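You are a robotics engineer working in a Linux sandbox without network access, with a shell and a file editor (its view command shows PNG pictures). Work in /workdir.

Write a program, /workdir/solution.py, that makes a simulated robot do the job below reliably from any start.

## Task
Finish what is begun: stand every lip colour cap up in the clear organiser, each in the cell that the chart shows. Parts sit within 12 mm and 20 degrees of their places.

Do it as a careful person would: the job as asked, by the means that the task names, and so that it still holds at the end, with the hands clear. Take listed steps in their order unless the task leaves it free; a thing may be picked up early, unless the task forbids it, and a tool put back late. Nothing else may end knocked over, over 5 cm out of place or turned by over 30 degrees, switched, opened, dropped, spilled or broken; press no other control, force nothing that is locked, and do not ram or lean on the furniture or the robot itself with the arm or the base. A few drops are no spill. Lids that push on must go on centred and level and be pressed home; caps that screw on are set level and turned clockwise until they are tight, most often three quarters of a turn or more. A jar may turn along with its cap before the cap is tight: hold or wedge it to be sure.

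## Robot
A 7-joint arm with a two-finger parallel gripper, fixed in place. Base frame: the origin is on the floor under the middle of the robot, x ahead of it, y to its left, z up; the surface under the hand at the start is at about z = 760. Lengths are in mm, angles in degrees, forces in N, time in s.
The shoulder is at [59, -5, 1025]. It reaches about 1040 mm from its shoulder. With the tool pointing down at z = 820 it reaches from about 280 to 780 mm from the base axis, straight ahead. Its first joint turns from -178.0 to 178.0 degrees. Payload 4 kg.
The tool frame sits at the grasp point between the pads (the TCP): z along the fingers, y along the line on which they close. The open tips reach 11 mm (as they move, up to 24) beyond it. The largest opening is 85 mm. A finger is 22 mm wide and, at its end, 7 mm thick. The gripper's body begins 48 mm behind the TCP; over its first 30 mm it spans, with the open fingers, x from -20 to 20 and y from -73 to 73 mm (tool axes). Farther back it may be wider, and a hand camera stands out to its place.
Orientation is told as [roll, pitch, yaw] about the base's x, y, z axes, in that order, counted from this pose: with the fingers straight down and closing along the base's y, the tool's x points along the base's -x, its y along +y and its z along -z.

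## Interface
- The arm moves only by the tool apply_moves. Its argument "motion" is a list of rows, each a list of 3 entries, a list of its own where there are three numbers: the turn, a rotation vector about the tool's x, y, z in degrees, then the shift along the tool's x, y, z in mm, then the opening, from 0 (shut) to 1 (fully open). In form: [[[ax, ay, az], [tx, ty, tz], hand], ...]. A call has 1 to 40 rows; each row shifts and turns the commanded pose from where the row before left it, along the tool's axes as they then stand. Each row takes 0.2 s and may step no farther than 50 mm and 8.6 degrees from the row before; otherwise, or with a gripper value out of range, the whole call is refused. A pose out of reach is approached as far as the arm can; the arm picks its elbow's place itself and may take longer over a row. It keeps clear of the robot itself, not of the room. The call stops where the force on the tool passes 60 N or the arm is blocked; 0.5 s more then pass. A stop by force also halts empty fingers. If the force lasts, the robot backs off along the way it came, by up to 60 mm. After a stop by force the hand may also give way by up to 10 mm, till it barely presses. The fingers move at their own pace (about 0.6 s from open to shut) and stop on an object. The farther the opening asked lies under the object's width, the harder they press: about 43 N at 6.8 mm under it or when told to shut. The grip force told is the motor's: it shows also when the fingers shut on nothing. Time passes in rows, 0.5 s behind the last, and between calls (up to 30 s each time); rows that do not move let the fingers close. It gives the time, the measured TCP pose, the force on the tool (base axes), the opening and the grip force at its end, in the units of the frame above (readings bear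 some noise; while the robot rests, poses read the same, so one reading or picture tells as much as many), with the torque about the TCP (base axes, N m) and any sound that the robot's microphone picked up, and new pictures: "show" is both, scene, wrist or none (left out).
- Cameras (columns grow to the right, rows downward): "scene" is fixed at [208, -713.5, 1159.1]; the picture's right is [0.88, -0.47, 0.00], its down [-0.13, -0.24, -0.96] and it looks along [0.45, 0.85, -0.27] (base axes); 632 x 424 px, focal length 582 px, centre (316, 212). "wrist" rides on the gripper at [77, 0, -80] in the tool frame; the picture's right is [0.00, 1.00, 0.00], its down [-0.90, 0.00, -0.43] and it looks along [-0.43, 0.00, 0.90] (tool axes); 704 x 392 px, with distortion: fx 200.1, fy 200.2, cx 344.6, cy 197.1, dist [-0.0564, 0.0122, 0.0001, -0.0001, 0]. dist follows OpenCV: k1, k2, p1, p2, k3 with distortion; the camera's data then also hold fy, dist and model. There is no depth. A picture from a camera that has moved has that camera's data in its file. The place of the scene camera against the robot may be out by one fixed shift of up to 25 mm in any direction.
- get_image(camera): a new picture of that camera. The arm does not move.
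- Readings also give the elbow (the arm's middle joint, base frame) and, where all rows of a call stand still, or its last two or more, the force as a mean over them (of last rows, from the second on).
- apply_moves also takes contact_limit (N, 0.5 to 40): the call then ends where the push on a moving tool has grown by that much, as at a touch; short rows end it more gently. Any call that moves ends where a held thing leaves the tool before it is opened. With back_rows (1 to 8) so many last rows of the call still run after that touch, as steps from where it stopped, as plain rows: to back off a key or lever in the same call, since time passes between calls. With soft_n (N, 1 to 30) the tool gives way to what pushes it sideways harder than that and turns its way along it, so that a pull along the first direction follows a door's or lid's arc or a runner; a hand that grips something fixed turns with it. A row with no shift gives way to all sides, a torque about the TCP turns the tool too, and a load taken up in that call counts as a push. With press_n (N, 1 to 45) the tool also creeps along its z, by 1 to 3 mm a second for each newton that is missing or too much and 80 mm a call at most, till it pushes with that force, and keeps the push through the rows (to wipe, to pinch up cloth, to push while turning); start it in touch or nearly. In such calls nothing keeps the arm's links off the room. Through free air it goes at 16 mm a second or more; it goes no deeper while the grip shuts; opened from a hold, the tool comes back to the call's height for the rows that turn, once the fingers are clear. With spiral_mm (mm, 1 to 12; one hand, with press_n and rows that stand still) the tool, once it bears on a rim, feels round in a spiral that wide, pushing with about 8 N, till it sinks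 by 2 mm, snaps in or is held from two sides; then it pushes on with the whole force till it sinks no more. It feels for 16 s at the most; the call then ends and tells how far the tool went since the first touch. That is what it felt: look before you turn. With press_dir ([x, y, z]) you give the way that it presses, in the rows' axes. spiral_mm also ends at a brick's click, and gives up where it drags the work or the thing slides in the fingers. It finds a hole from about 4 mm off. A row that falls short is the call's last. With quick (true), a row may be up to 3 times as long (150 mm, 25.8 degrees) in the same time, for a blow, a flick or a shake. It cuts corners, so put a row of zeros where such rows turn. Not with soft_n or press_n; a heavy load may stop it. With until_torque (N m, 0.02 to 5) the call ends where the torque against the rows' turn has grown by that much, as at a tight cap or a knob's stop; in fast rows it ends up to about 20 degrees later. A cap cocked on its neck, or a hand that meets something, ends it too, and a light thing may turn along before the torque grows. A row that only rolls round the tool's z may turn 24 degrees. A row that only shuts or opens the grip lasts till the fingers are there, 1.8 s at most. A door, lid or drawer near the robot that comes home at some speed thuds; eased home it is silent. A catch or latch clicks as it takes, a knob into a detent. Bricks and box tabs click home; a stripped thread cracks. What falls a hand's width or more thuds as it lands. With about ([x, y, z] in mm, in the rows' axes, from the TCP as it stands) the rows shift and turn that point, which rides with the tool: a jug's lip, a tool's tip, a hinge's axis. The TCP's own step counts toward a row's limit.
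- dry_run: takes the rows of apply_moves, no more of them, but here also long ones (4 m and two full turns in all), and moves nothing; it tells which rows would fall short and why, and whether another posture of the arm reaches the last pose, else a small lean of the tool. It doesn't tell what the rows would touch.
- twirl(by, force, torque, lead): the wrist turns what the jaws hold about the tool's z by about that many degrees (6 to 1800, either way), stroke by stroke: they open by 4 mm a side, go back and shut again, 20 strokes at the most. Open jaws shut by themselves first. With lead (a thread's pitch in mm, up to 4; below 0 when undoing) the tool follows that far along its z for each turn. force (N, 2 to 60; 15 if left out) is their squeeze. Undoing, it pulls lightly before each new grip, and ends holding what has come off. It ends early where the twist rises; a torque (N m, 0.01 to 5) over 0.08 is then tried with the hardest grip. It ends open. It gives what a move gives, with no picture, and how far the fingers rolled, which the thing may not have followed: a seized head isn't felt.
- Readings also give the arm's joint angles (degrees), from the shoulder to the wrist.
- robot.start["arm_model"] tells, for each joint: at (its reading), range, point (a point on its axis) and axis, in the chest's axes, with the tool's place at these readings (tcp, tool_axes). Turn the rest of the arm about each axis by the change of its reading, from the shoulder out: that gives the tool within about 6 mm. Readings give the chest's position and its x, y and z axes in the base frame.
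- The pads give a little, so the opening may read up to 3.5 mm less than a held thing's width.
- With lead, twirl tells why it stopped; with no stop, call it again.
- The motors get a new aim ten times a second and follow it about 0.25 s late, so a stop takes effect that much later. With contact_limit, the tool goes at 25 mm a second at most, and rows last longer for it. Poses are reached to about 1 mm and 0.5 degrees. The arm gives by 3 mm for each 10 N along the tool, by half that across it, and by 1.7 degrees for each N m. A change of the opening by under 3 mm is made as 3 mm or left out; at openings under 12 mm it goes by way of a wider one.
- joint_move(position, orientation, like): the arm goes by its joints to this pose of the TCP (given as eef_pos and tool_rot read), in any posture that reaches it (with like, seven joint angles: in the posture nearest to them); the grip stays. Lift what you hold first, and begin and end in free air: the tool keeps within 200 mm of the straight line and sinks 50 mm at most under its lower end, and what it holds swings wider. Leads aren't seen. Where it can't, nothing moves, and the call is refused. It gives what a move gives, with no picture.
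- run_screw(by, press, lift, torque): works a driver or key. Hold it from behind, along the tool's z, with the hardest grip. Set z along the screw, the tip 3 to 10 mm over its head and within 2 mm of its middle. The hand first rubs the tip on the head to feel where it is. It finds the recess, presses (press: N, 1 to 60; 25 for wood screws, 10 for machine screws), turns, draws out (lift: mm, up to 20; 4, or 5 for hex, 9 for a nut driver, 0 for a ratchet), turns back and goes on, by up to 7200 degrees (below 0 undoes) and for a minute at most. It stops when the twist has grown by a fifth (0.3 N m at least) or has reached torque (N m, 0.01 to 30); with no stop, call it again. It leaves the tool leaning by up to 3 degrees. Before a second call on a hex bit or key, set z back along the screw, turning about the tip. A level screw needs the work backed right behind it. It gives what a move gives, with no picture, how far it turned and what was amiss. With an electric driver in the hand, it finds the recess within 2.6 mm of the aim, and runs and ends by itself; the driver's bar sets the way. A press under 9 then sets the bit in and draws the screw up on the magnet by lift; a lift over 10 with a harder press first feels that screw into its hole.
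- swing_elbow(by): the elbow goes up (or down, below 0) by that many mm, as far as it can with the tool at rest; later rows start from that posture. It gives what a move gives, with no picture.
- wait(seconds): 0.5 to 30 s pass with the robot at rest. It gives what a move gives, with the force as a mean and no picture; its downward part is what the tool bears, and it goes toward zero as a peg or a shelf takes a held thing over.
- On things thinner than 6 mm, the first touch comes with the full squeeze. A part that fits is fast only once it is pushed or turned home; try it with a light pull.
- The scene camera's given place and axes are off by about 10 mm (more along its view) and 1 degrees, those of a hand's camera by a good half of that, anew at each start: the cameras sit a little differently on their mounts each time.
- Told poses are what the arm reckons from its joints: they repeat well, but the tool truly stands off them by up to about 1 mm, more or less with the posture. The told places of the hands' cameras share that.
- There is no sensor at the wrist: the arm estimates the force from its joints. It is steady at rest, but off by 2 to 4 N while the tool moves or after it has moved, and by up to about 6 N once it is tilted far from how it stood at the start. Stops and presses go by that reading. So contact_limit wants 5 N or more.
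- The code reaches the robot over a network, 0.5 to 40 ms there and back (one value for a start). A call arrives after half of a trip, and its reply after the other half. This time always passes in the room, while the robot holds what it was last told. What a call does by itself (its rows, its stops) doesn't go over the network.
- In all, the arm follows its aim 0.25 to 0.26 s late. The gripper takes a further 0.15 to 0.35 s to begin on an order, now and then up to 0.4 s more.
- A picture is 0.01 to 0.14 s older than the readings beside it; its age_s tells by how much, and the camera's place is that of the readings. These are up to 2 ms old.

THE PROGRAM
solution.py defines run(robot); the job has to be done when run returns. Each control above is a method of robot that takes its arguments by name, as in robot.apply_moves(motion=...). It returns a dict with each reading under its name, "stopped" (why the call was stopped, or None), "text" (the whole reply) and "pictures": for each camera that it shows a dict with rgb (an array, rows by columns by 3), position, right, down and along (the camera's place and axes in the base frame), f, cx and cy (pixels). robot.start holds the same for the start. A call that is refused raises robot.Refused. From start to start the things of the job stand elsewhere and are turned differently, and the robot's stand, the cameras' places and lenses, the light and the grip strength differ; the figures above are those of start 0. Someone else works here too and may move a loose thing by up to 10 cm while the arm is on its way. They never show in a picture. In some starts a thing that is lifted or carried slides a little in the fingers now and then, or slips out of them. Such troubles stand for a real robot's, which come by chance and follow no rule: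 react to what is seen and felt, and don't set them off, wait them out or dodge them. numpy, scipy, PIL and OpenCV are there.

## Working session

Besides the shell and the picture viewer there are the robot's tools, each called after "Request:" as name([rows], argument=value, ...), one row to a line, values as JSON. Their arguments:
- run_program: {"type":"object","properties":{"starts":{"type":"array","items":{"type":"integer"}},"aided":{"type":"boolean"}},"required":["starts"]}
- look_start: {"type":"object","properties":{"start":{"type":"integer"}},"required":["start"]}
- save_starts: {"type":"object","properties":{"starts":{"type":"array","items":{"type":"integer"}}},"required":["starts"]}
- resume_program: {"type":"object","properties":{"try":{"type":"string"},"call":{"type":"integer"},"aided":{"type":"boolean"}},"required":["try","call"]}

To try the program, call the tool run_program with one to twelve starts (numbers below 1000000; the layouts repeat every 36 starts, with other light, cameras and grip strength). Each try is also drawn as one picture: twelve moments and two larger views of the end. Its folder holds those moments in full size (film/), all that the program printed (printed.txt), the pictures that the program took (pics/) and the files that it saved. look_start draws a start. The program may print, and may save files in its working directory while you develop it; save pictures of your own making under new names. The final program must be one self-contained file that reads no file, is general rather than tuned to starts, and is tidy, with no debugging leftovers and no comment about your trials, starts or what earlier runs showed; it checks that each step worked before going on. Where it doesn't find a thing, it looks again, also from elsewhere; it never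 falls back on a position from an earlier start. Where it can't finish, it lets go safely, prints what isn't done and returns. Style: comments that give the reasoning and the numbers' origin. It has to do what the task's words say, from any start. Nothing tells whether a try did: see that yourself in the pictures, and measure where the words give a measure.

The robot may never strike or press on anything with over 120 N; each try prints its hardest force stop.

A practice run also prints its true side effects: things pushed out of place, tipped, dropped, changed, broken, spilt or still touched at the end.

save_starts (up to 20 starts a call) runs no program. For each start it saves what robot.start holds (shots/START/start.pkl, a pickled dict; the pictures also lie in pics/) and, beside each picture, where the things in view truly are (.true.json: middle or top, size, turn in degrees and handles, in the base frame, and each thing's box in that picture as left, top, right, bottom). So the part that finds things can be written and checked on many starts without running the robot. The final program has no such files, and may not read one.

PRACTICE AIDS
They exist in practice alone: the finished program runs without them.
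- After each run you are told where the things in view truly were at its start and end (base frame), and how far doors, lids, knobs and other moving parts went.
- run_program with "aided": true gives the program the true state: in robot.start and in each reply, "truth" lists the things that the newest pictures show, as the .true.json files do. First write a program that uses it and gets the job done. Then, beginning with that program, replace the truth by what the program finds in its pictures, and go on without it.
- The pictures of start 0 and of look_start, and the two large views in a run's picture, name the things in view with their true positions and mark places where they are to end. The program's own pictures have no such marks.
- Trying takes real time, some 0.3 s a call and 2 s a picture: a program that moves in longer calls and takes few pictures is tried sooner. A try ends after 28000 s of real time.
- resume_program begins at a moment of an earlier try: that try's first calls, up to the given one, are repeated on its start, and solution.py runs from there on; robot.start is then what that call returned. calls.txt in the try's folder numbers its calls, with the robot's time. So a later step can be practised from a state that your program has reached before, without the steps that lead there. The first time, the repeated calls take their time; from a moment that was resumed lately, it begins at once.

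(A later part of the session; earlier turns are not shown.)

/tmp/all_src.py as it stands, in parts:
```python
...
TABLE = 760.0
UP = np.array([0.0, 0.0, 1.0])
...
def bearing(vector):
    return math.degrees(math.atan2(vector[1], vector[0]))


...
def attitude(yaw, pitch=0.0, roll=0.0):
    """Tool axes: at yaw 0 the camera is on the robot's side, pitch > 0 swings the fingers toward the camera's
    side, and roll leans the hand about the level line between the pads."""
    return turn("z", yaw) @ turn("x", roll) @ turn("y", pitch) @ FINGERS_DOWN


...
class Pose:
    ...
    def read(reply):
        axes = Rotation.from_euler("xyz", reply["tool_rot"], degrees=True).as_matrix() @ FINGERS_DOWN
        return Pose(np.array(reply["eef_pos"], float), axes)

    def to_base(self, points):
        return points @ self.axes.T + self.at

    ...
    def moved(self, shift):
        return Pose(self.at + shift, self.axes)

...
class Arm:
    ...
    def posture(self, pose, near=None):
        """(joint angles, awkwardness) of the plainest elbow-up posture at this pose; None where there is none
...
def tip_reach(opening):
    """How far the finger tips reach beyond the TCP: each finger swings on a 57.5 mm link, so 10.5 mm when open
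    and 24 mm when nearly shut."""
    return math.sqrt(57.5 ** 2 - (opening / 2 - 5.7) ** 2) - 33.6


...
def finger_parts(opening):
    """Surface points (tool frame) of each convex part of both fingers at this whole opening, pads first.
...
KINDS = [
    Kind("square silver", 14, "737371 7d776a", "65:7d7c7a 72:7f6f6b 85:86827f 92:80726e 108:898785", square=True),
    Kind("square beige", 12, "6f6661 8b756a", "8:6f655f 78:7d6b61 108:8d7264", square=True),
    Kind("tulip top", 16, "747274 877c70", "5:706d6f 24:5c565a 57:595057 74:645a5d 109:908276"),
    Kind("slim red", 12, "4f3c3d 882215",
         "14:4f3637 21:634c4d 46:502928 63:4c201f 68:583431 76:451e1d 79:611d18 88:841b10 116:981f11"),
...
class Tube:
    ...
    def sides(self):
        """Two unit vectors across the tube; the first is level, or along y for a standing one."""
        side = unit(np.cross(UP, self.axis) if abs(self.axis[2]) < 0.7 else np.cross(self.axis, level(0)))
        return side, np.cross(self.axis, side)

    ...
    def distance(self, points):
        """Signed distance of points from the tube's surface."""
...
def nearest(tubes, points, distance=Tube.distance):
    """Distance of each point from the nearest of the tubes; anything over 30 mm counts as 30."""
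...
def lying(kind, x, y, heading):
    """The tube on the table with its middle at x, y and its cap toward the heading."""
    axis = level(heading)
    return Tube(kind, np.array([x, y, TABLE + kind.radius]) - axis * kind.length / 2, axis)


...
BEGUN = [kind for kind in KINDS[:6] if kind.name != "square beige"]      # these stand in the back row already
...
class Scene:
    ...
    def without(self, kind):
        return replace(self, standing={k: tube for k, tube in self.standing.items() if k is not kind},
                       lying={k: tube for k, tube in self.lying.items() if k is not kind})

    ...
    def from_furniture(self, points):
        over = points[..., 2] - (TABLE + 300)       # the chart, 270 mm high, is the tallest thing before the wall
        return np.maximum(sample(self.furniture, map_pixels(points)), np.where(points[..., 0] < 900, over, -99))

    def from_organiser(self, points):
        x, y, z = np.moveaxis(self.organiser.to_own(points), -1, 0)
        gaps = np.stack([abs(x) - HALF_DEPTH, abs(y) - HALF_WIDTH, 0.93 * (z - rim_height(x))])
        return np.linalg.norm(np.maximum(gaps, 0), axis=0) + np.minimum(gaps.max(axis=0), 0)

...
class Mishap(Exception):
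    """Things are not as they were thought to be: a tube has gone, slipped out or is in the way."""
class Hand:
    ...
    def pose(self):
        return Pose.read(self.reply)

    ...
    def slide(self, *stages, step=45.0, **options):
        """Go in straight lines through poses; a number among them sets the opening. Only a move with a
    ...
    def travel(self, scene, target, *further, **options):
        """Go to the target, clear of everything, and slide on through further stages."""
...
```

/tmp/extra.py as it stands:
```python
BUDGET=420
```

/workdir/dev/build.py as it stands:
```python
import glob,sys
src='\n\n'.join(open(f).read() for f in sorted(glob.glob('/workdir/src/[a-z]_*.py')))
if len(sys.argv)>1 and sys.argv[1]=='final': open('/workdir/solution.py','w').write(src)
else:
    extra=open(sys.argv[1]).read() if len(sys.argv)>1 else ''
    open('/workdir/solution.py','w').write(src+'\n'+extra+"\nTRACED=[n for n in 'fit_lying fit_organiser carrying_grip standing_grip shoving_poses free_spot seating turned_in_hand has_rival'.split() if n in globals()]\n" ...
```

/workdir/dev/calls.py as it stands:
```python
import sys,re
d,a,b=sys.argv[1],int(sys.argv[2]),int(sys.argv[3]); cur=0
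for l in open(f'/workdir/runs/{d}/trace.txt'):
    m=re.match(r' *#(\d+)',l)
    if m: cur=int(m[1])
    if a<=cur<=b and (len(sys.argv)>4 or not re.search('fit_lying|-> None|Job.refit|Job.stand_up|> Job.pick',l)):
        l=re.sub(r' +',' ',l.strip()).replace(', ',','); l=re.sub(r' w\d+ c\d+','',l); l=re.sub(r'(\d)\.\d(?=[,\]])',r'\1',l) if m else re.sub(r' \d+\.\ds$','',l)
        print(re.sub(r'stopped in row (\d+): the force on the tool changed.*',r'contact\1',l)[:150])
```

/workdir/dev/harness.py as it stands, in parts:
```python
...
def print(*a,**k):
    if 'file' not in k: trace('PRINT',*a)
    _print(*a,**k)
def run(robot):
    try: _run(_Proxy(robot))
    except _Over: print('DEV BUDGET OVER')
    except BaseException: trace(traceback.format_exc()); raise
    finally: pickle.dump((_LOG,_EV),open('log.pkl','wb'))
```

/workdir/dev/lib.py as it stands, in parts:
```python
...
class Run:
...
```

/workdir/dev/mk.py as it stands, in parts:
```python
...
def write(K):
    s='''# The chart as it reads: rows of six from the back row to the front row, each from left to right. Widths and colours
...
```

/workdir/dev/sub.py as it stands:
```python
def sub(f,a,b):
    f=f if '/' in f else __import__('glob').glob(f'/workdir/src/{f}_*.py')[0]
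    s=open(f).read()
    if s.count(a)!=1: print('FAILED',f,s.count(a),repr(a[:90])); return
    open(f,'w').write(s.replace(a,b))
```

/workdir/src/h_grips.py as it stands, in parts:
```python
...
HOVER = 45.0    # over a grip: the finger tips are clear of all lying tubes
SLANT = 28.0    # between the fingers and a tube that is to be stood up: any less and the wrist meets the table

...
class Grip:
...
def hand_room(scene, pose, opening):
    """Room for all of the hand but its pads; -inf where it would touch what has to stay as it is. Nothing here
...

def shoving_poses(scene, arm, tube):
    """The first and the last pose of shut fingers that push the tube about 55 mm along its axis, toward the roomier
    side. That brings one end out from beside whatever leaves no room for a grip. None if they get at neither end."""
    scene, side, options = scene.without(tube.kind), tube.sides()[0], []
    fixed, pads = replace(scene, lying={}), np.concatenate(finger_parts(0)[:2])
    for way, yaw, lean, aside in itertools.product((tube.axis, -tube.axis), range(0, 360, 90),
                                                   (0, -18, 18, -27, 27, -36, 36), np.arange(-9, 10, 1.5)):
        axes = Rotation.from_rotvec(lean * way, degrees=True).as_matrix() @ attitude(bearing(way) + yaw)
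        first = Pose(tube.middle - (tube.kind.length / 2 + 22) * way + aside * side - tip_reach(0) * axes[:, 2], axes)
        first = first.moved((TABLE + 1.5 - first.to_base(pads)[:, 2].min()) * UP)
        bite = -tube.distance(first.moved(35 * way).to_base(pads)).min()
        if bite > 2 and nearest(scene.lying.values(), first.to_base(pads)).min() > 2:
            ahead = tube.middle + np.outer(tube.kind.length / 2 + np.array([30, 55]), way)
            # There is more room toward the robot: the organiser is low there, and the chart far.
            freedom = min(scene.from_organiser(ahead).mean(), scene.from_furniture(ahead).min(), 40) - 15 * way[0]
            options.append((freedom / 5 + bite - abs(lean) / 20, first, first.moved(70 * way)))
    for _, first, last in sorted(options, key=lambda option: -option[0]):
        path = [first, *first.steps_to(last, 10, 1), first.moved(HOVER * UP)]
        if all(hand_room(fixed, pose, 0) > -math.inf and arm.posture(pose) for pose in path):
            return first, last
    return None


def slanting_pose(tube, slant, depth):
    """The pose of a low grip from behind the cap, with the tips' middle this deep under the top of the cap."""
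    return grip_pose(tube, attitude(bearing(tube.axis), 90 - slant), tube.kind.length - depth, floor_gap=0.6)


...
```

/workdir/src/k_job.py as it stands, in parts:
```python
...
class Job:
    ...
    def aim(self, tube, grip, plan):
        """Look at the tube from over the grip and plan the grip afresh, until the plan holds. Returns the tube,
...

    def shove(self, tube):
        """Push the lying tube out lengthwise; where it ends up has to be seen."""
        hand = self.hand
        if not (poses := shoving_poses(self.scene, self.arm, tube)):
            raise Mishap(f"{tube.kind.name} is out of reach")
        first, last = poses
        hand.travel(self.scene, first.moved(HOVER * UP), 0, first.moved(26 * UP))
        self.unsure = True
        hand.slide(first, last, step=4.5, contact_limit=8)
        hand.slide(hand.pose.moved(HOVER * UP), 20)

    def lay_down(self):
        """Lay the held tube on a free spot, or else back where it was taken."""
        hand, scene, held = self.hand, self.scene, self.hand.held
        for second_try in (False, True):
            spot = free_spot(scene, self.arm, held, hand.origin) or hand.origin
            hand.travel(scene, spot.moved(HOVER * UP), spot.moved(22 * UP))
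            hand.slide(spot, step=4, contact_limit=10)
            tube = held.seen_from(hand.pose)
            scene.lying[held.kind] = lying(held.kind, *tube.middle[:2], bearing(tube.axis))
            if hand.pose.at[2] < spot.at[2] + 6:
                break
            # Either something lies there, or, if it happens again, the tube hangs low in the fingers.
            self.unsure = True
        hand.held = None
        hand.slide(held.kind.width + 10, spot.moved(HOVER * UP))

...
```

```bash
cd /workdir; python dev/calls.py 018_start19 8 200 | grep -v -e Route -e '^#.*joint' | cut -c1-130 | head -90
```

```text
#8 apply [559,380,974] [0,20,-179] F [0,0,0] g 85.1 0.1 J [ 48 36 7 72 11 57 -47] PIC
Scene.locate -> (1.33,P[695.4 -36.7 760. ][180. 0. 178.6])
> Job.advance square beige
>> Job.shove <square beige [795.7 88.4 766. ] h-89.4 z0.00>
PRINT Looking again: square beige is out of reach.
> Job.survey
#9 apply [534,363,975] [0,20,-179] F [-0,0,-1] g 38.4 0.0 J [ 49 32 8 79 12 54 -48]
#12 apply [544,-259,974] [0,20,-179] F [0,0,-0] g 38.4 0.1 J [-40 25 -7 92 -10 47 40]
#13 apply [545,-260,974] [0,20,-179] F [0,0,-0] g 85.1 0.0 J [-40 25 -7 92 -10 47 40] PIC
#14 apply [705,-259,974] [-0,19,179] F [-0,-1,-1] g 85.1 0.0 J [-28 44 -4 58 -7 61 28] PIC
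#15 apply [706,-70,975] [0,20,180] F [-0,-0,-2] g 85.1 0.1 J [-8 36 -1 72 -2 52 9] PIC
#16 apply [543,-70,975] [-0,20,179] F [0,-0,-1] g 85.1 0.1 J [-13 16 -3 105 -4 39 13] PIC
#17 apply [545,120,974] [0,20,180] F [0,-1,0] g 85.1 0.0 J [ 16 18 -1 103 10 41 -24] PIC
#18 apply [705,120,975] [0,19,180] F [-1,-1,-1] g 85.1 0.0 J [ 12 37 -2 70 7 53 -16] PIC
#19 apply [585,309,975] [0,20,180] F [-0,-0,-1] g 85.1 0.1 J [ 38 33 2 78 13 53 -42] PIC
Scene.locate -> (1.29,P[695.5 -36.7 760. ][180. 0. 178.7])
> Job.advance square beige
>> Job.shove <square beige [793.8 101.2 766. ] h-89.2 z0.00>
PRINT Looking again: square beige is out of reach.
> Job.survey
#20 apply [585,309,974] [0,20,180] F [-0,-0,-1] g 38.4 0.0 J [ 38 33 2 78 13 53 -42]
#23 apply [499,-119,975] [-0,20,-180] F [1,-0,-0] g 38.4 0.1 J [-20 12 0 110 -11 39 27]
#24 apply [499,-119,975] [0,19,-179] F [1,-1,-0] g 85.1 0.2 J [-20 12 0 110 -10 39 27] PIC
#25 apply [660,-121,974] [0,20,179] F [-0,-0,0] g 85.1 0.0 J [-13 31 1 81 -7 48 17] PIC
#26 apply [659,70,975] [-0,19,-179] F [-0,-1,-0] g 85.1 0.0 J [11 30 5 83 0 47 -7] PIC
#27 apply [499,69,974] [0,20,-179] F [0,-1,0] g 85.1 0.1 J [ 16 11 6 113 5 37 -14] PIC
#28 apply [500,260,974] [0,20,-179] F [-0,-0,-0] g 85.1 0.1 J [ 40 21 4 98 15 46 -46] PIC
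#29 apply [660,259,974] [-0,19,179] F [0,-0,-0] g 85.1 0.1 J [ 28 38 2 69 9 55 -31] PIC
#30 apply [540,450,975] [0,20,-179] F [0,-0,-0] g 85.1 0.1 J [ 52 42 5 62 13 64 -54] PIC
Scene.locate -> (1.45,P[695.5 -36.5 760. ][180. 0. 178.6])
> Job.advance square beige
>> Job.shove <square beige [813.2 139.1 766. ] h89.8 z0.00>
PRINT Looking again: square beige is out of reach.
> Job.survey
#31 apply [540,450,975] [0,20,-179] F [0,-0,-0] g 38.0 0.1 J [ 53 42 5 62 13 64 -54]
#34 apply [520,-190,974] [0,20,179] F [0,-0,-1] g 38.4 0.0 J [-29 18 -1 102 -13 42 36]
#35 apply [520,-190,974] [0,20,-179] F [0,0,-1] g 85.1 0.1 J [-29 18 -1 102 -13 43 37] PIC
#36 apply [680,-190,976] [0,20,-179] F [-0,0,-1] g 85.1 0.1 J [-20 36 1 72 -9 54 25] PIC
#37 apply [680,0,975] [-0,20,179] F [0,-1,-0] g 85.1 0.0 J [ 2 32 4 80 -4 48 3] PIC
#38 apply [520,-0,975] [-0,20,179] F [-1,-0,-0] g 85.1 0.1 J [ 3 12 4 110 -2 37 2] PIC
#39 apply [519,190,975] [0,20,180] F [0,-1,-0] g 85.1 0.0 J [ 31 18 3 102 12 42 -36] PIC
#40 apply [680,189,973] [0,19,179] F [-1,-0,-0] g 85.1 0.1 J [ 22 36 3 72 6 53 -22] PIC
#41 apply [559,380,975] [0,20,180] F [1,-0,0] g 85.1 0.1 J [ 48 36 7 72 11 57 -48] PIC
Scene.locate -> (1.35,P[695.2 -36.6 760. ][180. 0. 178.7])
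> Job.advance square beige
>> Job.shove <square beige [796. 88.8 766. ] h-89.0 z0.00>
PRINT Looking again: square beige is out of reach.
> Job.survey
#42 apply [559,379,975] [0,20,180] F [1,-0,0] g 37.5 0.1 J [ 48 36 7 72 11 57 -48]
#45 apply [545,-260,975] [0,19,-179] F [-1,0,-0] g 37.5 0.1 J [-39 25 -7 91 -10 47 39]
#46 apply [545,-260,975] [-0,20,179] F [-0,0,-1] g 85.1 0.0 J [-40 26 -8 91 -10 48 40] PIC
#47 apply [704,-259,974] [0,20,-180] F [-0,0,-1] g 85.1 0.1 J [-28 44 -4 58 -6 60 28] PIC
#48 apply [705,-70,975] [0,20,-179] F [-1,0,-0] g 85.1 0.2 J [-8 36 -1 73 -2 51 8] PIC
#49 apply [544,-70,975] [0,20,-180] F [-0,-0,-0] g 85.1 0.0 J [-13 16 -3 105 -4 39 13] PIC
#50 apply [545,120,974] [-0,19,179] F [0,-0,-0] g 85.1 0.0 J [ 16 18 -2 103 9 41 -24] PIC
#51 apply [705,119,974] [0,20,180] F [-0,0,0] g 85.1 0.1 J [ 12 37 -2 70 7 53 -16] PIC
#52 apply [585,310,975] [0,20,-180] F [-0,-0,-0] g 85.1 0.0 J [ 38 33 2 78 13 53 -42] PIC
Scene.locate -> (1.29,P[695.5 -36.7 760. ][180. 0. 178.8])
> Job.advance square beige
>> Job.shove <square beige [793.8 101.2 766. ] h-89.2 z0.00>
PRINT Looking again: square beige is out of reach.
> Job.survey
#53 apply [584,310,975] [0,20,-180] F [-0,-1,-0] g 38.4 0.0 J [ 38 33 2 78 13 54 -42]
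#56 apply [499,-119,975] [0,19,-179] F [-0,-0,-1] g 38.4 0.1 J [-20 12 0 110 -10 39 26]
#57 apply [499,-119,974] [-0,20,179] F [-0,-0,-1] g 85.1 0.1 J [-20 12 -1 110 -11 39 27] PIC
#58 apply [660,-119,975] [0,20,-179] F [0,0,-1] g 85.1 0.1 J [-13 31 1 81 -7 48 18] PIC
#59 apply [660,69,975] [-0,19,179] F [0,-1,-1] g 85.1 0.0 J [11 30 5 83 0 47 -7] PIC
#60 apply [498,69,974] [0,20,-180] F [1,-0,-0] g 85.1 0.1 J [ 17 10 6 113 5 37 -15] PIC
#61 apply [500,260,975] [-0,19,179] F [0,-2,0] g 85.1 0.0 J [ 40 21 3 98 15 46 -46] PIC
#62 apply [660,259,974] [0,20,-179] F [-0,-0,-1] g 85.1 0.0 J [ 29 38 2 70 10 55 -32] PIC
#63 apply [539,450,976] [0,20,-179] F [0,-1,0] g 85.1 0.0 J [ 52 41 5 62 13 64 -54] PIC
Scene.locate -> (1.43,P[695.4 -36.4 760. ][180. 0. 178.8])
> Job.advance square beige
>> Job.shove <square beige [798.9 109.4 766. ] h-88.8 z0.00>
PRINT Looking again: square beige is out of reach.
> Job.survey
#64 apply [539,449,976] [0,20,-179] F [0,-1,-0] g 38.4 0.0 J [ 52 41 5 62 13 64 -54]
#67 apply [519,-190,975] [0,20,-180] F [1,-0,-0] g 38.4 0.0 J [-29 18 0 102 -14 43 37]
#68 apply [520,-189,975] [0,20,-180] F [-0,-1,-0] g 85.1 0.1 J [-29 18 0 102 -14 43 37] PIC
#69 apply [680,-189,973] [0,19,-180] F [-0,-1,-1] g 85.1 0.1 J [-19 37 2 72 -10 54 25] PIC
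#70 apply [680,0,976] [-0,20,179] F [0,-0,-0] g 85.1 0.1 J [ 3 32 5 80 -4 48 3] PIC
#71 apply [520,-0,974] [0,20,-180] F [2,-0,-0] g 85.1 0.1 J [ 4 12 5 111 -2 37 2] PIC
#72 apply [519,189,975] [0,19,-180] F [0,-0,-0] g 85.1 0.1 J [ 31 18 4 102 12 43 -35] PIC
#73 apply [680,189,975] [0,20,-179] F [-1,-1,-1] g 85.1 0.0 J [ 21 36 2 72 7 53 -23] PIC
#74 apply [560,380,975] [0,20,-179] F [-0,-0,0] g 85.1 0.1 J [ 47 36 6 72 12 58 -48] PIC
Scene.locate -> (1.35,P[695.3 -36.5 760. ][180. 0. 178.7])
> Job.advance square beige
>> Job.shove <square beige [796.2 105.8 766. ] h-89.0 z0.00>
PRINT Looking again: square beige is out of reach.
> Job.survey
```

```bash
cd /workdir; cat > /tmp/ed.py <<'E'
exec(open('/workdir/dev/sub.py').read())
s=open('src/h_grips.py').read(); a=s.index('def shoving_poses'); b=s.index('def slanting_pose(')
s=s[:a]+'''def shoving_start(scene, arm, tube):
    """Where the shut fingers come down to push the tube along its axis, toward the roomier side. That brings one
    end out from beside whatever leaves no room for a grip. None if they get at neither end."""
    scene, side, options = scene.without(tube.kind), tube.sides()[0], []
    fixed, pads = replace(scene, lying={}), np.concatenate(finger_parts(0)[:2])
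    for way, yaw, lean, aside in itertools.product((tube.axis, -tube.axis), range(0, 360, 90),
                                                   (0, -18, 18, -27, 27, -36, 36), np.arange(-9, 10, 1.5)):
        axes = Rotation.from_rotvec(lean * way, degrees=True).as_matrix() @ attitude(bearing(way) + yaw)
        start = Pose(tube.middle - (tube.kind.length / 2 + 22) * way + aside * side - tip_reach(0) * axes[:, 2], axes)
        start = start.moved((TABLE + 1.5 - start.to_base(pads)[:, 2].min()) * UP)
        bite = -tube.distance(start.moved(35 * way).to_base(pads)).min()
        if bite > 2 and nearest(scene.lying.values(), start.to_base(pads)).min() > 2:
            ahead = tube.middle + np.outer(tube.kind.length / 2 + np.array([30, 55]), way)
            # There is more room toward the robot: the organiser is low there, and the chart far.
            freedom = min(scene.from_organiser(ahead).mean(), scene.from_furniture(ahead).min(), 40) - 15 * way[0]
            options.append((abs(lean) / 20 - freedom / 5 - bite, start, way))
    for cost, start, way in sorted(options, key=lambda option: option[0]):
        path = [start.moved(HOVER * UP), *(start.moved(distance * way) for distance in np.linspace(0, SHOVE, 8))]
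        if all(hand_room(fixed, pose, 0) > -math.inf and arm.posture(pose) for pose in path):
            return Grip(start, 0, 0, cost)
    return None


'''+s[b:]
open('src/h_grips.py','w').write(s)
sub('h','''SLANT = 28.0 ''','''SHOVE = 70.0    # the fingers' stroke, which moves a tube by about 55 mm
SLANT = 28.0 ''')
s=open('src/k_job.py').read(); a=s.index('    def shove('); b=s.index('    def lay_down(')
s=s[:a]+'''    def shove(self, tube):
        """Push the lying tube out lengthwise; where it ends up has to be seen."""
        hand, scene = self.hand, self.scene

        def plan(tube, _=None):
            if start := shoving_start(scene, self.arm, tube):
                return start
            raise Mishap(f"{tube.kind.name} is out of reach")

        tube, start, _ = self.aim(tube, plan(tube), plan)
        way = tube.axis * np.sign((tube.middle - start.pose.at) @ tube.axis)
        hand.travel(scene, start.pose.moved(HOVER * UP), 0, start.pose.moved(26 * UP))
        self.unsure = True
        hand.slide(start.pose, start.pose.moved(SHOVE * way), step=4.5, contact_limit=8)
        hand.slide(hand.pose.moved(HOVER * UP))

'''+s[b:]
open('src/k_job.py','w').write(s)
sub('dev/build.py','shoving_poses','shoving_start')
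sub('dev/harness.py',"def run(robot):\n","""def run(robot):
    global _t0
    _t0=time.time()
    if 'KNOWN' in globals(): BEGUN.extend(k for k in KINDS if k.name in KNOWN)
""")
E
python /tmp/ed.py; cat > /tmp/v.py <<'E'
exec(open('/workdir/dev/lib.py').read())
print([k.name for k in Run('016_start19').scene(150).standing][5:])
E
python /tmp/v.py; echo "BUDGET=330; KNOWN=$(python /tmp/v.py)" > /tmp/extra.py; python dev/build.py /tmp/extra.py
```

```text
['square beige', 'short, black cap', 'long, black cap', 'slim white, crusted']
```

Request:
resume_program(try="016_start19", call=150, aided=true)

```text
start 19: the program ran to its end; ended at 637 s after 93 calls; force stops 0; side effects: none; picture: runs/019_start19/film.png
truly, at the start (base frame, mm): clear lipstick organiser middle [697.0, -36.0, 791.0], turned -91.0 degrees; black lipstick middle [542.0, 67.0, 770.0], turned 175.0 degrees; pale pink lemon-print lip gloss middle [611.0, -41.0, 769.0], turned 76.0 degrees; lilac-cap lip gloss middle [613.0, -166.0, 769.0], turned 32.0 degrees; peach lemon-print lip gloss middle [698.0, -191.0, 769.0], turned -97.0 degrees; square pink lipstick middle [671.0, -207.0, 771.0], turned -98.0 degrees; gold-cap lip gloss middle [715.0, -261.0, 768.0], turned -85.0 degrees; crusted cream lip oil middle [683.0, 181.0, 768.0], turned 81.0 degrees; silver-cap lip gloss middle [638.0, -118.0, 768.0], turned 24.0 degrees; purple lip cream middle [531.0, -109.0, 768.0], turned -7.0 degrees; coral and pink lip tint middle [620.0, 15.0, 768.0], turned -161.0 degrees; flower-cap lip gloss middle [606.0, 1.0, 767.0], turned 15.0 degrees; red-striped lip tint middle [631.0, -146.0, 769.0], turned 24.0 degrees; crusted white lip tint middle [687.0, 162.0, 766.0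], turned 82.0 degrees; clear pink lip gloss middle [712.0, -139.0, 768.0], turned -93.0 degrees; short pink black-cap lip gloss middle [672.0, 124.0, 768.0], turned 83.0 degrees
truly, at the end (base frame, mm): clear lipstick organiser middle [699.0, -35.0, 791.0], turned -91.0 degrees; black lipstick middle [542.0, 67.0, 770.0], turned 175.0 degrees; pale pink lemon-print lip gloss middle [611.0, -41.0, 769.0], turned 77.0 degrees; lilac-cap lip gloss middle [589.0, -179.0, 769.0], turned -151.0 degrees; peach lemon-print lip gloss middle [698.0, -191.0, 769.0], turned -97.0 degrees; square pink lipstick middle [671.0, -207.0, 771.0], turned -98.0 degrees; gold-cap lip gloss middle [715.0, -261.0, 768.0], turned -85.0 degrees; crusted cream lip oil middle [683.0, 181.0, 768.0], turned 81.0 degrees; silver-cap lip gloss middle [623.0, -273.0, 768.0], turned 66.0 degrees; purple lip cream middle [531.0, -109.0, 768.0], turned -7.0 degrees; coral and pink lip tint middle [620.0, 15.0, 768.0], turned -161.0 degrees; flower-cap lip gloss middle [606.0, 2.0, 767.0], turned 16.0 degrees; red-striped lip tint middle [615.0, -153.0, 769.0], turned 25.0 degrees; crusted white lip tint middle [714.0, 26.0, 813.0], turned -64.0 degrees; clear pink lip gloss middle [714.0, 3.0, 823.0], turned 170.0 degrees; short pink black-cap lip gloss middle [712.0, -24.0, 806.0], turned -77.0 degrees
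DEV BUDGET OVER
```

```bash
cd /workdir; python dev/calls.py 019_start19 8 200 | grep -v -e Route -e '^#.*joint' | cut -c1-130 | head -60
```

```text
#8 apply [559,380,976] [-0,20,-179] F [0,0,0] g 85.1 0.1 J [ 48 36 7 72 11 57 -47] PIC
Scene.locate -> (1.43,P[695.4 -36.7 760. ][-180. 0. 178.6])
> Job.advance long,all pink
carrying_grip -> G(P[615.5 -74.7 785.1][ 0. 0. 116.4] w21.0 room1.6 cost1.6)
>> Job.aim <red,silver cap [ 629.3 -100.3 767.5] h116.4 z0.00> G(P[615.5 -74.7 785.1][ 0. 0. 116.4] w21.0 room1.6 cost1.6)
#9 apply [559,380,976] [-0,20,-180] F [0,0,-0] g 38.4 0.0 J [ 48 36 7 72 11 57 -47]
#11 apply [615,-74,830] [0,0,116] F [-0,-1,0] g 84.9 0.1 J [ -7 46 1 79 -1 55 -55] PIC
carrying_grip -> G(P[615.9 -74. 785.1][ 0. 0. 119.] w22.0 room2.1 cost0.3)
Job.aim -> (<red,silver cap [630.5 -99.3 767.5] h119.0 z0.00>,G(P[615.9 -74. 785.1][ 0. 0. 119.] w22.0 room2.1 cost0.3),.)
>> Job.take <red,silver cap [630.5 -99.3 767.5] h119.0 z0.00> G(P[615.9 -74. 785.1][ 0. 0. 119.] w22.0 room2.1 cost0.3)
#12 apply [615,-74,810] [0,0,118] F [-0,-1,0] g 22.3 0.1 J [ -7 47 1 80 0 53 -53]
#13 apply [616,-74,784] [-0,-0,118] F [-0,-0,1] g 22.3 0.1 J [ -8 50 0 81 -1 50 -53]
#14 apply [616,-74,785] [-0,-0,118] F [-0,-0,1] g 14.7 20.8 J [ -8 50 0 81 -1 50 -53]
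#15 apply [616,-73,830] [0,0,119] F [0,-2,0] g 14.7 20.9 J [ -7 46 1 79 -1 56 -53] PIC
> Job.lay_down
free_spot -> P[ 578.7 -253.6 785. ][ -0.3 -0.1 156.3]
#16 apply [616,-73,855] [0,0,119] F [0,-1,-0] g 14.7 20.5 J [ -7 44 1 77 -1 59 -53]
#18 apply [578,-253,807] [-0,0,156] F [0,-1,-0] g 14.7 21.1 J [-26 49 0 76 0 54 3]
#19 apply [579,-253,785] [-0,-0,156] F [0,-1,1] g 14.7 20.6 J [-26 52 0 76 0 53 3]
#20 apply [578,-254,831] [-0,-0,156] F [-0,-1,0] g 24.8 0.0 J [-26 48 0 74 0 58 3]
> Job.advance long,all pink
>> Job.shove <long,all pink [ 707.1 -122. 768. ] h171.4 z0.00>
shoving_start -> G(P[ 629.3 -128.6 785.9][27. 0. -8.6] w0.0 room0.0 cost-10.8)
>>> Job.aim <long,all pink [ 707.1 -122. 768. ] h171.4 z0.00> G(P[ 629.3 -128.6 785.9][27. 0. -8.6] w0.0 room0.0 cost-10.8)
#21 apply [551,-241,880] [-0,-0,156] F [0,-1,-0] g 24.8 0.1 J [-27 41 0 79 0 61 3]
#25 apply [629,-128,831] [26,0,-8] F [0,-0,-0] g 85.1 0.0 J [ -25 55 3 66 -29 71 -150] PIC
shoving_start -> G(P[ 629.6 -128.8 785.9][27. 0. -9.4] w0.0 room0.0 cost-9.4)
Job.aim -> (<long,all pink [ 707.8 -121.8 768. ] h170.6 z0.00>,G(P[ 629.6 -128.8 785.9][27. 0. -9.4] w0.0 room0.0 cost-9.4),.)
#26 apply [629,-128,811] [27,-0,-9] F [0,-1,1] g 0.0 16.9 J [ -25 56 3 68 -30 68 -148]
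#27 apply [699,-140,785] [27,-0,-9] F [-0,-0,-1] g 0.0 16.8 J [ -23 67 4 47 -31 76 -154]
#28 apply [699,-140,832] [26,-0,-9] F [-1,-1,-0] g 0.0 17.0 J [ -23 64 5 45 -30 81 -156]
> Job.survey
#29 apply [669,-133,857] [27,-0,-9] F [0,-2,-1] g 0.0 17.1 J [ -24 57 2 55 -29 77 -155]
#33 apply [544,-260,974] [-0,19,179] F [0,-0,0] g 0.0 17.2 J [-41 26 -10 91 -9 47 38]
#34 apply [544,-260,974] [0,20,-179] F [-0,0,-0] g 84.9 0.1 J [-42 26 -10 91 -9 47 38] PIC
#35 apply [705,-259,974] [-0,20,-179] F [-0,0,-1] g 84.9 0.2 J [-28 44 -6 58 -5 60 26] PIC
#36 apply [705,-69,975] [0,20,-179] F [-1,-2,0] g 84.9 0.1 J [-9 36 -3 73 -1 52 8] PIC
#37 apply [544,-70,975] [-0,20,-180] F [0,-0,-0] g 84.9 0.1 J [-15 16 -5 105 -3 39 12] PIC
#38 apply [546,120,975] [0,19,179] F [-0,-1,-0] g 84.9 0.0 J [ 15 18 -3 102 11 42 -25] PIC
#39 apply [705,119,974] [-0,19,-180] F [0,-0,-0] g 84.9 0.1 J [ 10 37 -4 70 8 53 -16] PIC
#40 apply [584,310,974] [0,20,-180] F [-1,-0,-1] g 84.9 0.0 J [ 37 33 1 78 14 53 -43] PIC
Scene.locate -> (1.50,P[697.4 -35.1 760. ][180. 0. 179.2])
> Job.advance long,all pink
carrying_grip -> G(P[ 782.9 -136.4 789.6][-10.2 11.8 170.9] w24.0 room3.0 cost1.6)
>> Job.aim <long,all pink [ 765.3 -130.4 768. ] h-7.0 z0.00> G(P[ 782.9 -136.4 789.6][-10.2 11.8 170.9] w24.0 room3.0 cost1.6)
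#41 apply [584,310,974] [0,20,-180] F [-1,-0,-0] g 37.5 0.0 J [ 37 33 1 78 14 53 -43]
#44 apply [783,-137,833] [-9,11,170] F [-0,-1,-0] g 85.1 0.0 J [-16 63 -1 42 -11 65 11] PIC
carrying_grip -> G(P[ 786.7 -136.8 789.6][-10.2 11.8 171.3] w24.0 room3.0 cost0.9)
Job.aim -> (<long,all pink [ 769.1 -130.9 768. ] h-6.6 z0.00>,G(P[ 786.7 -136.8 789.6][-10.2 11.8 171.3] w24.0 room3.0 cost0.9),.)
>> Job.take <long,all pink [ 769.1 -130.9 768. ] h-6.6 z0.00> G(P[ 786.7 -136.8 789.6][-10.2 11.8 171.3] w24.0 room3.0 cost0.9)
#45 apply [786,-136,816] [-10,11,171] F [-0,-0,-0] g 23.7 0.0 J [-16 65 -2 42 -12 63 12]
#46 apply [787,-137,789] [-10,11,171] F [-0,-0,0] g 23.7 0.0 J [-16 66 -2 43 -12 60 13]
#47 apply [787,-137,789] [-10,11,171] F [-1,-0,0] g 16.1 20.9 J [-16 66 -2 43 -12 60 13]
#48 apply [786,-136,834] [-10,11,171] F [0,-1,-0] g 16.1 20.5 J [-16 64 -2 41 -11 65 12] PIC
> Job.lay_down
free_spot -> P[616.4 271.1 789.4][-10.3 11.9 21.3]
#49 apply [658,-114,954] [-10,11,171] F [0,-1,-0] g 16.1 20.6 J [-19 38 -3 72 -11 60 13]
#53 apply [615,272,811] [-10,11,21] F [-0,-0,-1] g 16.1 20.4 J [ 23 68 -24 39 29 90 163]
#54 apply [617,270,791] [-10,12,21] F [-1,-0,3] g 16.1 21.0 J [ 23 70 -24 39 29 89 162]
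#55 apply [616,270,833] [-10,12,21] F [-1,-0,-0] g 26.0 0.1 J [ 24 67 -24 37 29 93 164]
```

```bash
cd /workdir; export OMP_NUM_THREADS=1; (timeout 560 python dev/fake.py 13 69 18 > /tmp/f0.txt 2>&1 &) ; timeout 560 python dev/fake.py 26 47 72 > /tmp/f1.txt 2>&1; sleep 20; cat /tmp/f0.txt /tmp/f1.txt | cut -c1-250; echo "BUDGET=7000" > /tmp/extra.py; python dev/build.py /tmp/extra.py
```

```text
All lip colours stand in their cells.
005_start18 86s plan 79 0.7 4.4 calls 571 sim 1087 24 swing [23. 12. 49.] top [101. 205.] [('slide', array([30., -3., 46.]))]
All lip colours stand in their cells.
010_start13 86s plan 81 0.7 5.3 calls 590 sim 1090 24 swing [25.  9. 50.] top [109. 284.] [('slide', array([30., -9., 47.])), ('reach', array([ 566.,  -57., 1004.]))]
All lip colours stand in their cells.
011_start69 90s plan 83 0.7 7.4 calls 608 sim 1178 24 swing [24. 12. 48.] top [ 99. 252.] [('reach', array([ 549., -200.,  907.])), ('reach', array([ 549., -200.,  867.])), ('reach', array([ 549., -200.,  867.])), ('reach', array([ 549., -200.,  907.
All lip colours stand in their cells.
005_start26 79s plan 75 0.7 4.2 calls 546 sim 1054 24 swing [24. 11. 50.] top [101. 270.] []
All lip colours stand in their cells.
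011_start47 86s plan 75 0.7 4.7 calls 546 sim 1053 24 swing [23. 13. 50.] top [102. 231.] []
All lip colours stand in their cells.
011_start72 89s plan 83 0.7 2.4 calls 608 sim 1161 24 swing [24. 13. 50.] top [118. 254.] [('slide', array([30., -5., 46.])), ('reach', array([ 570., -151.,  906.])), ('reach', array([ 570., -151.,  866.])), ('reach', array([ 570., -151.,  866.]))]
```

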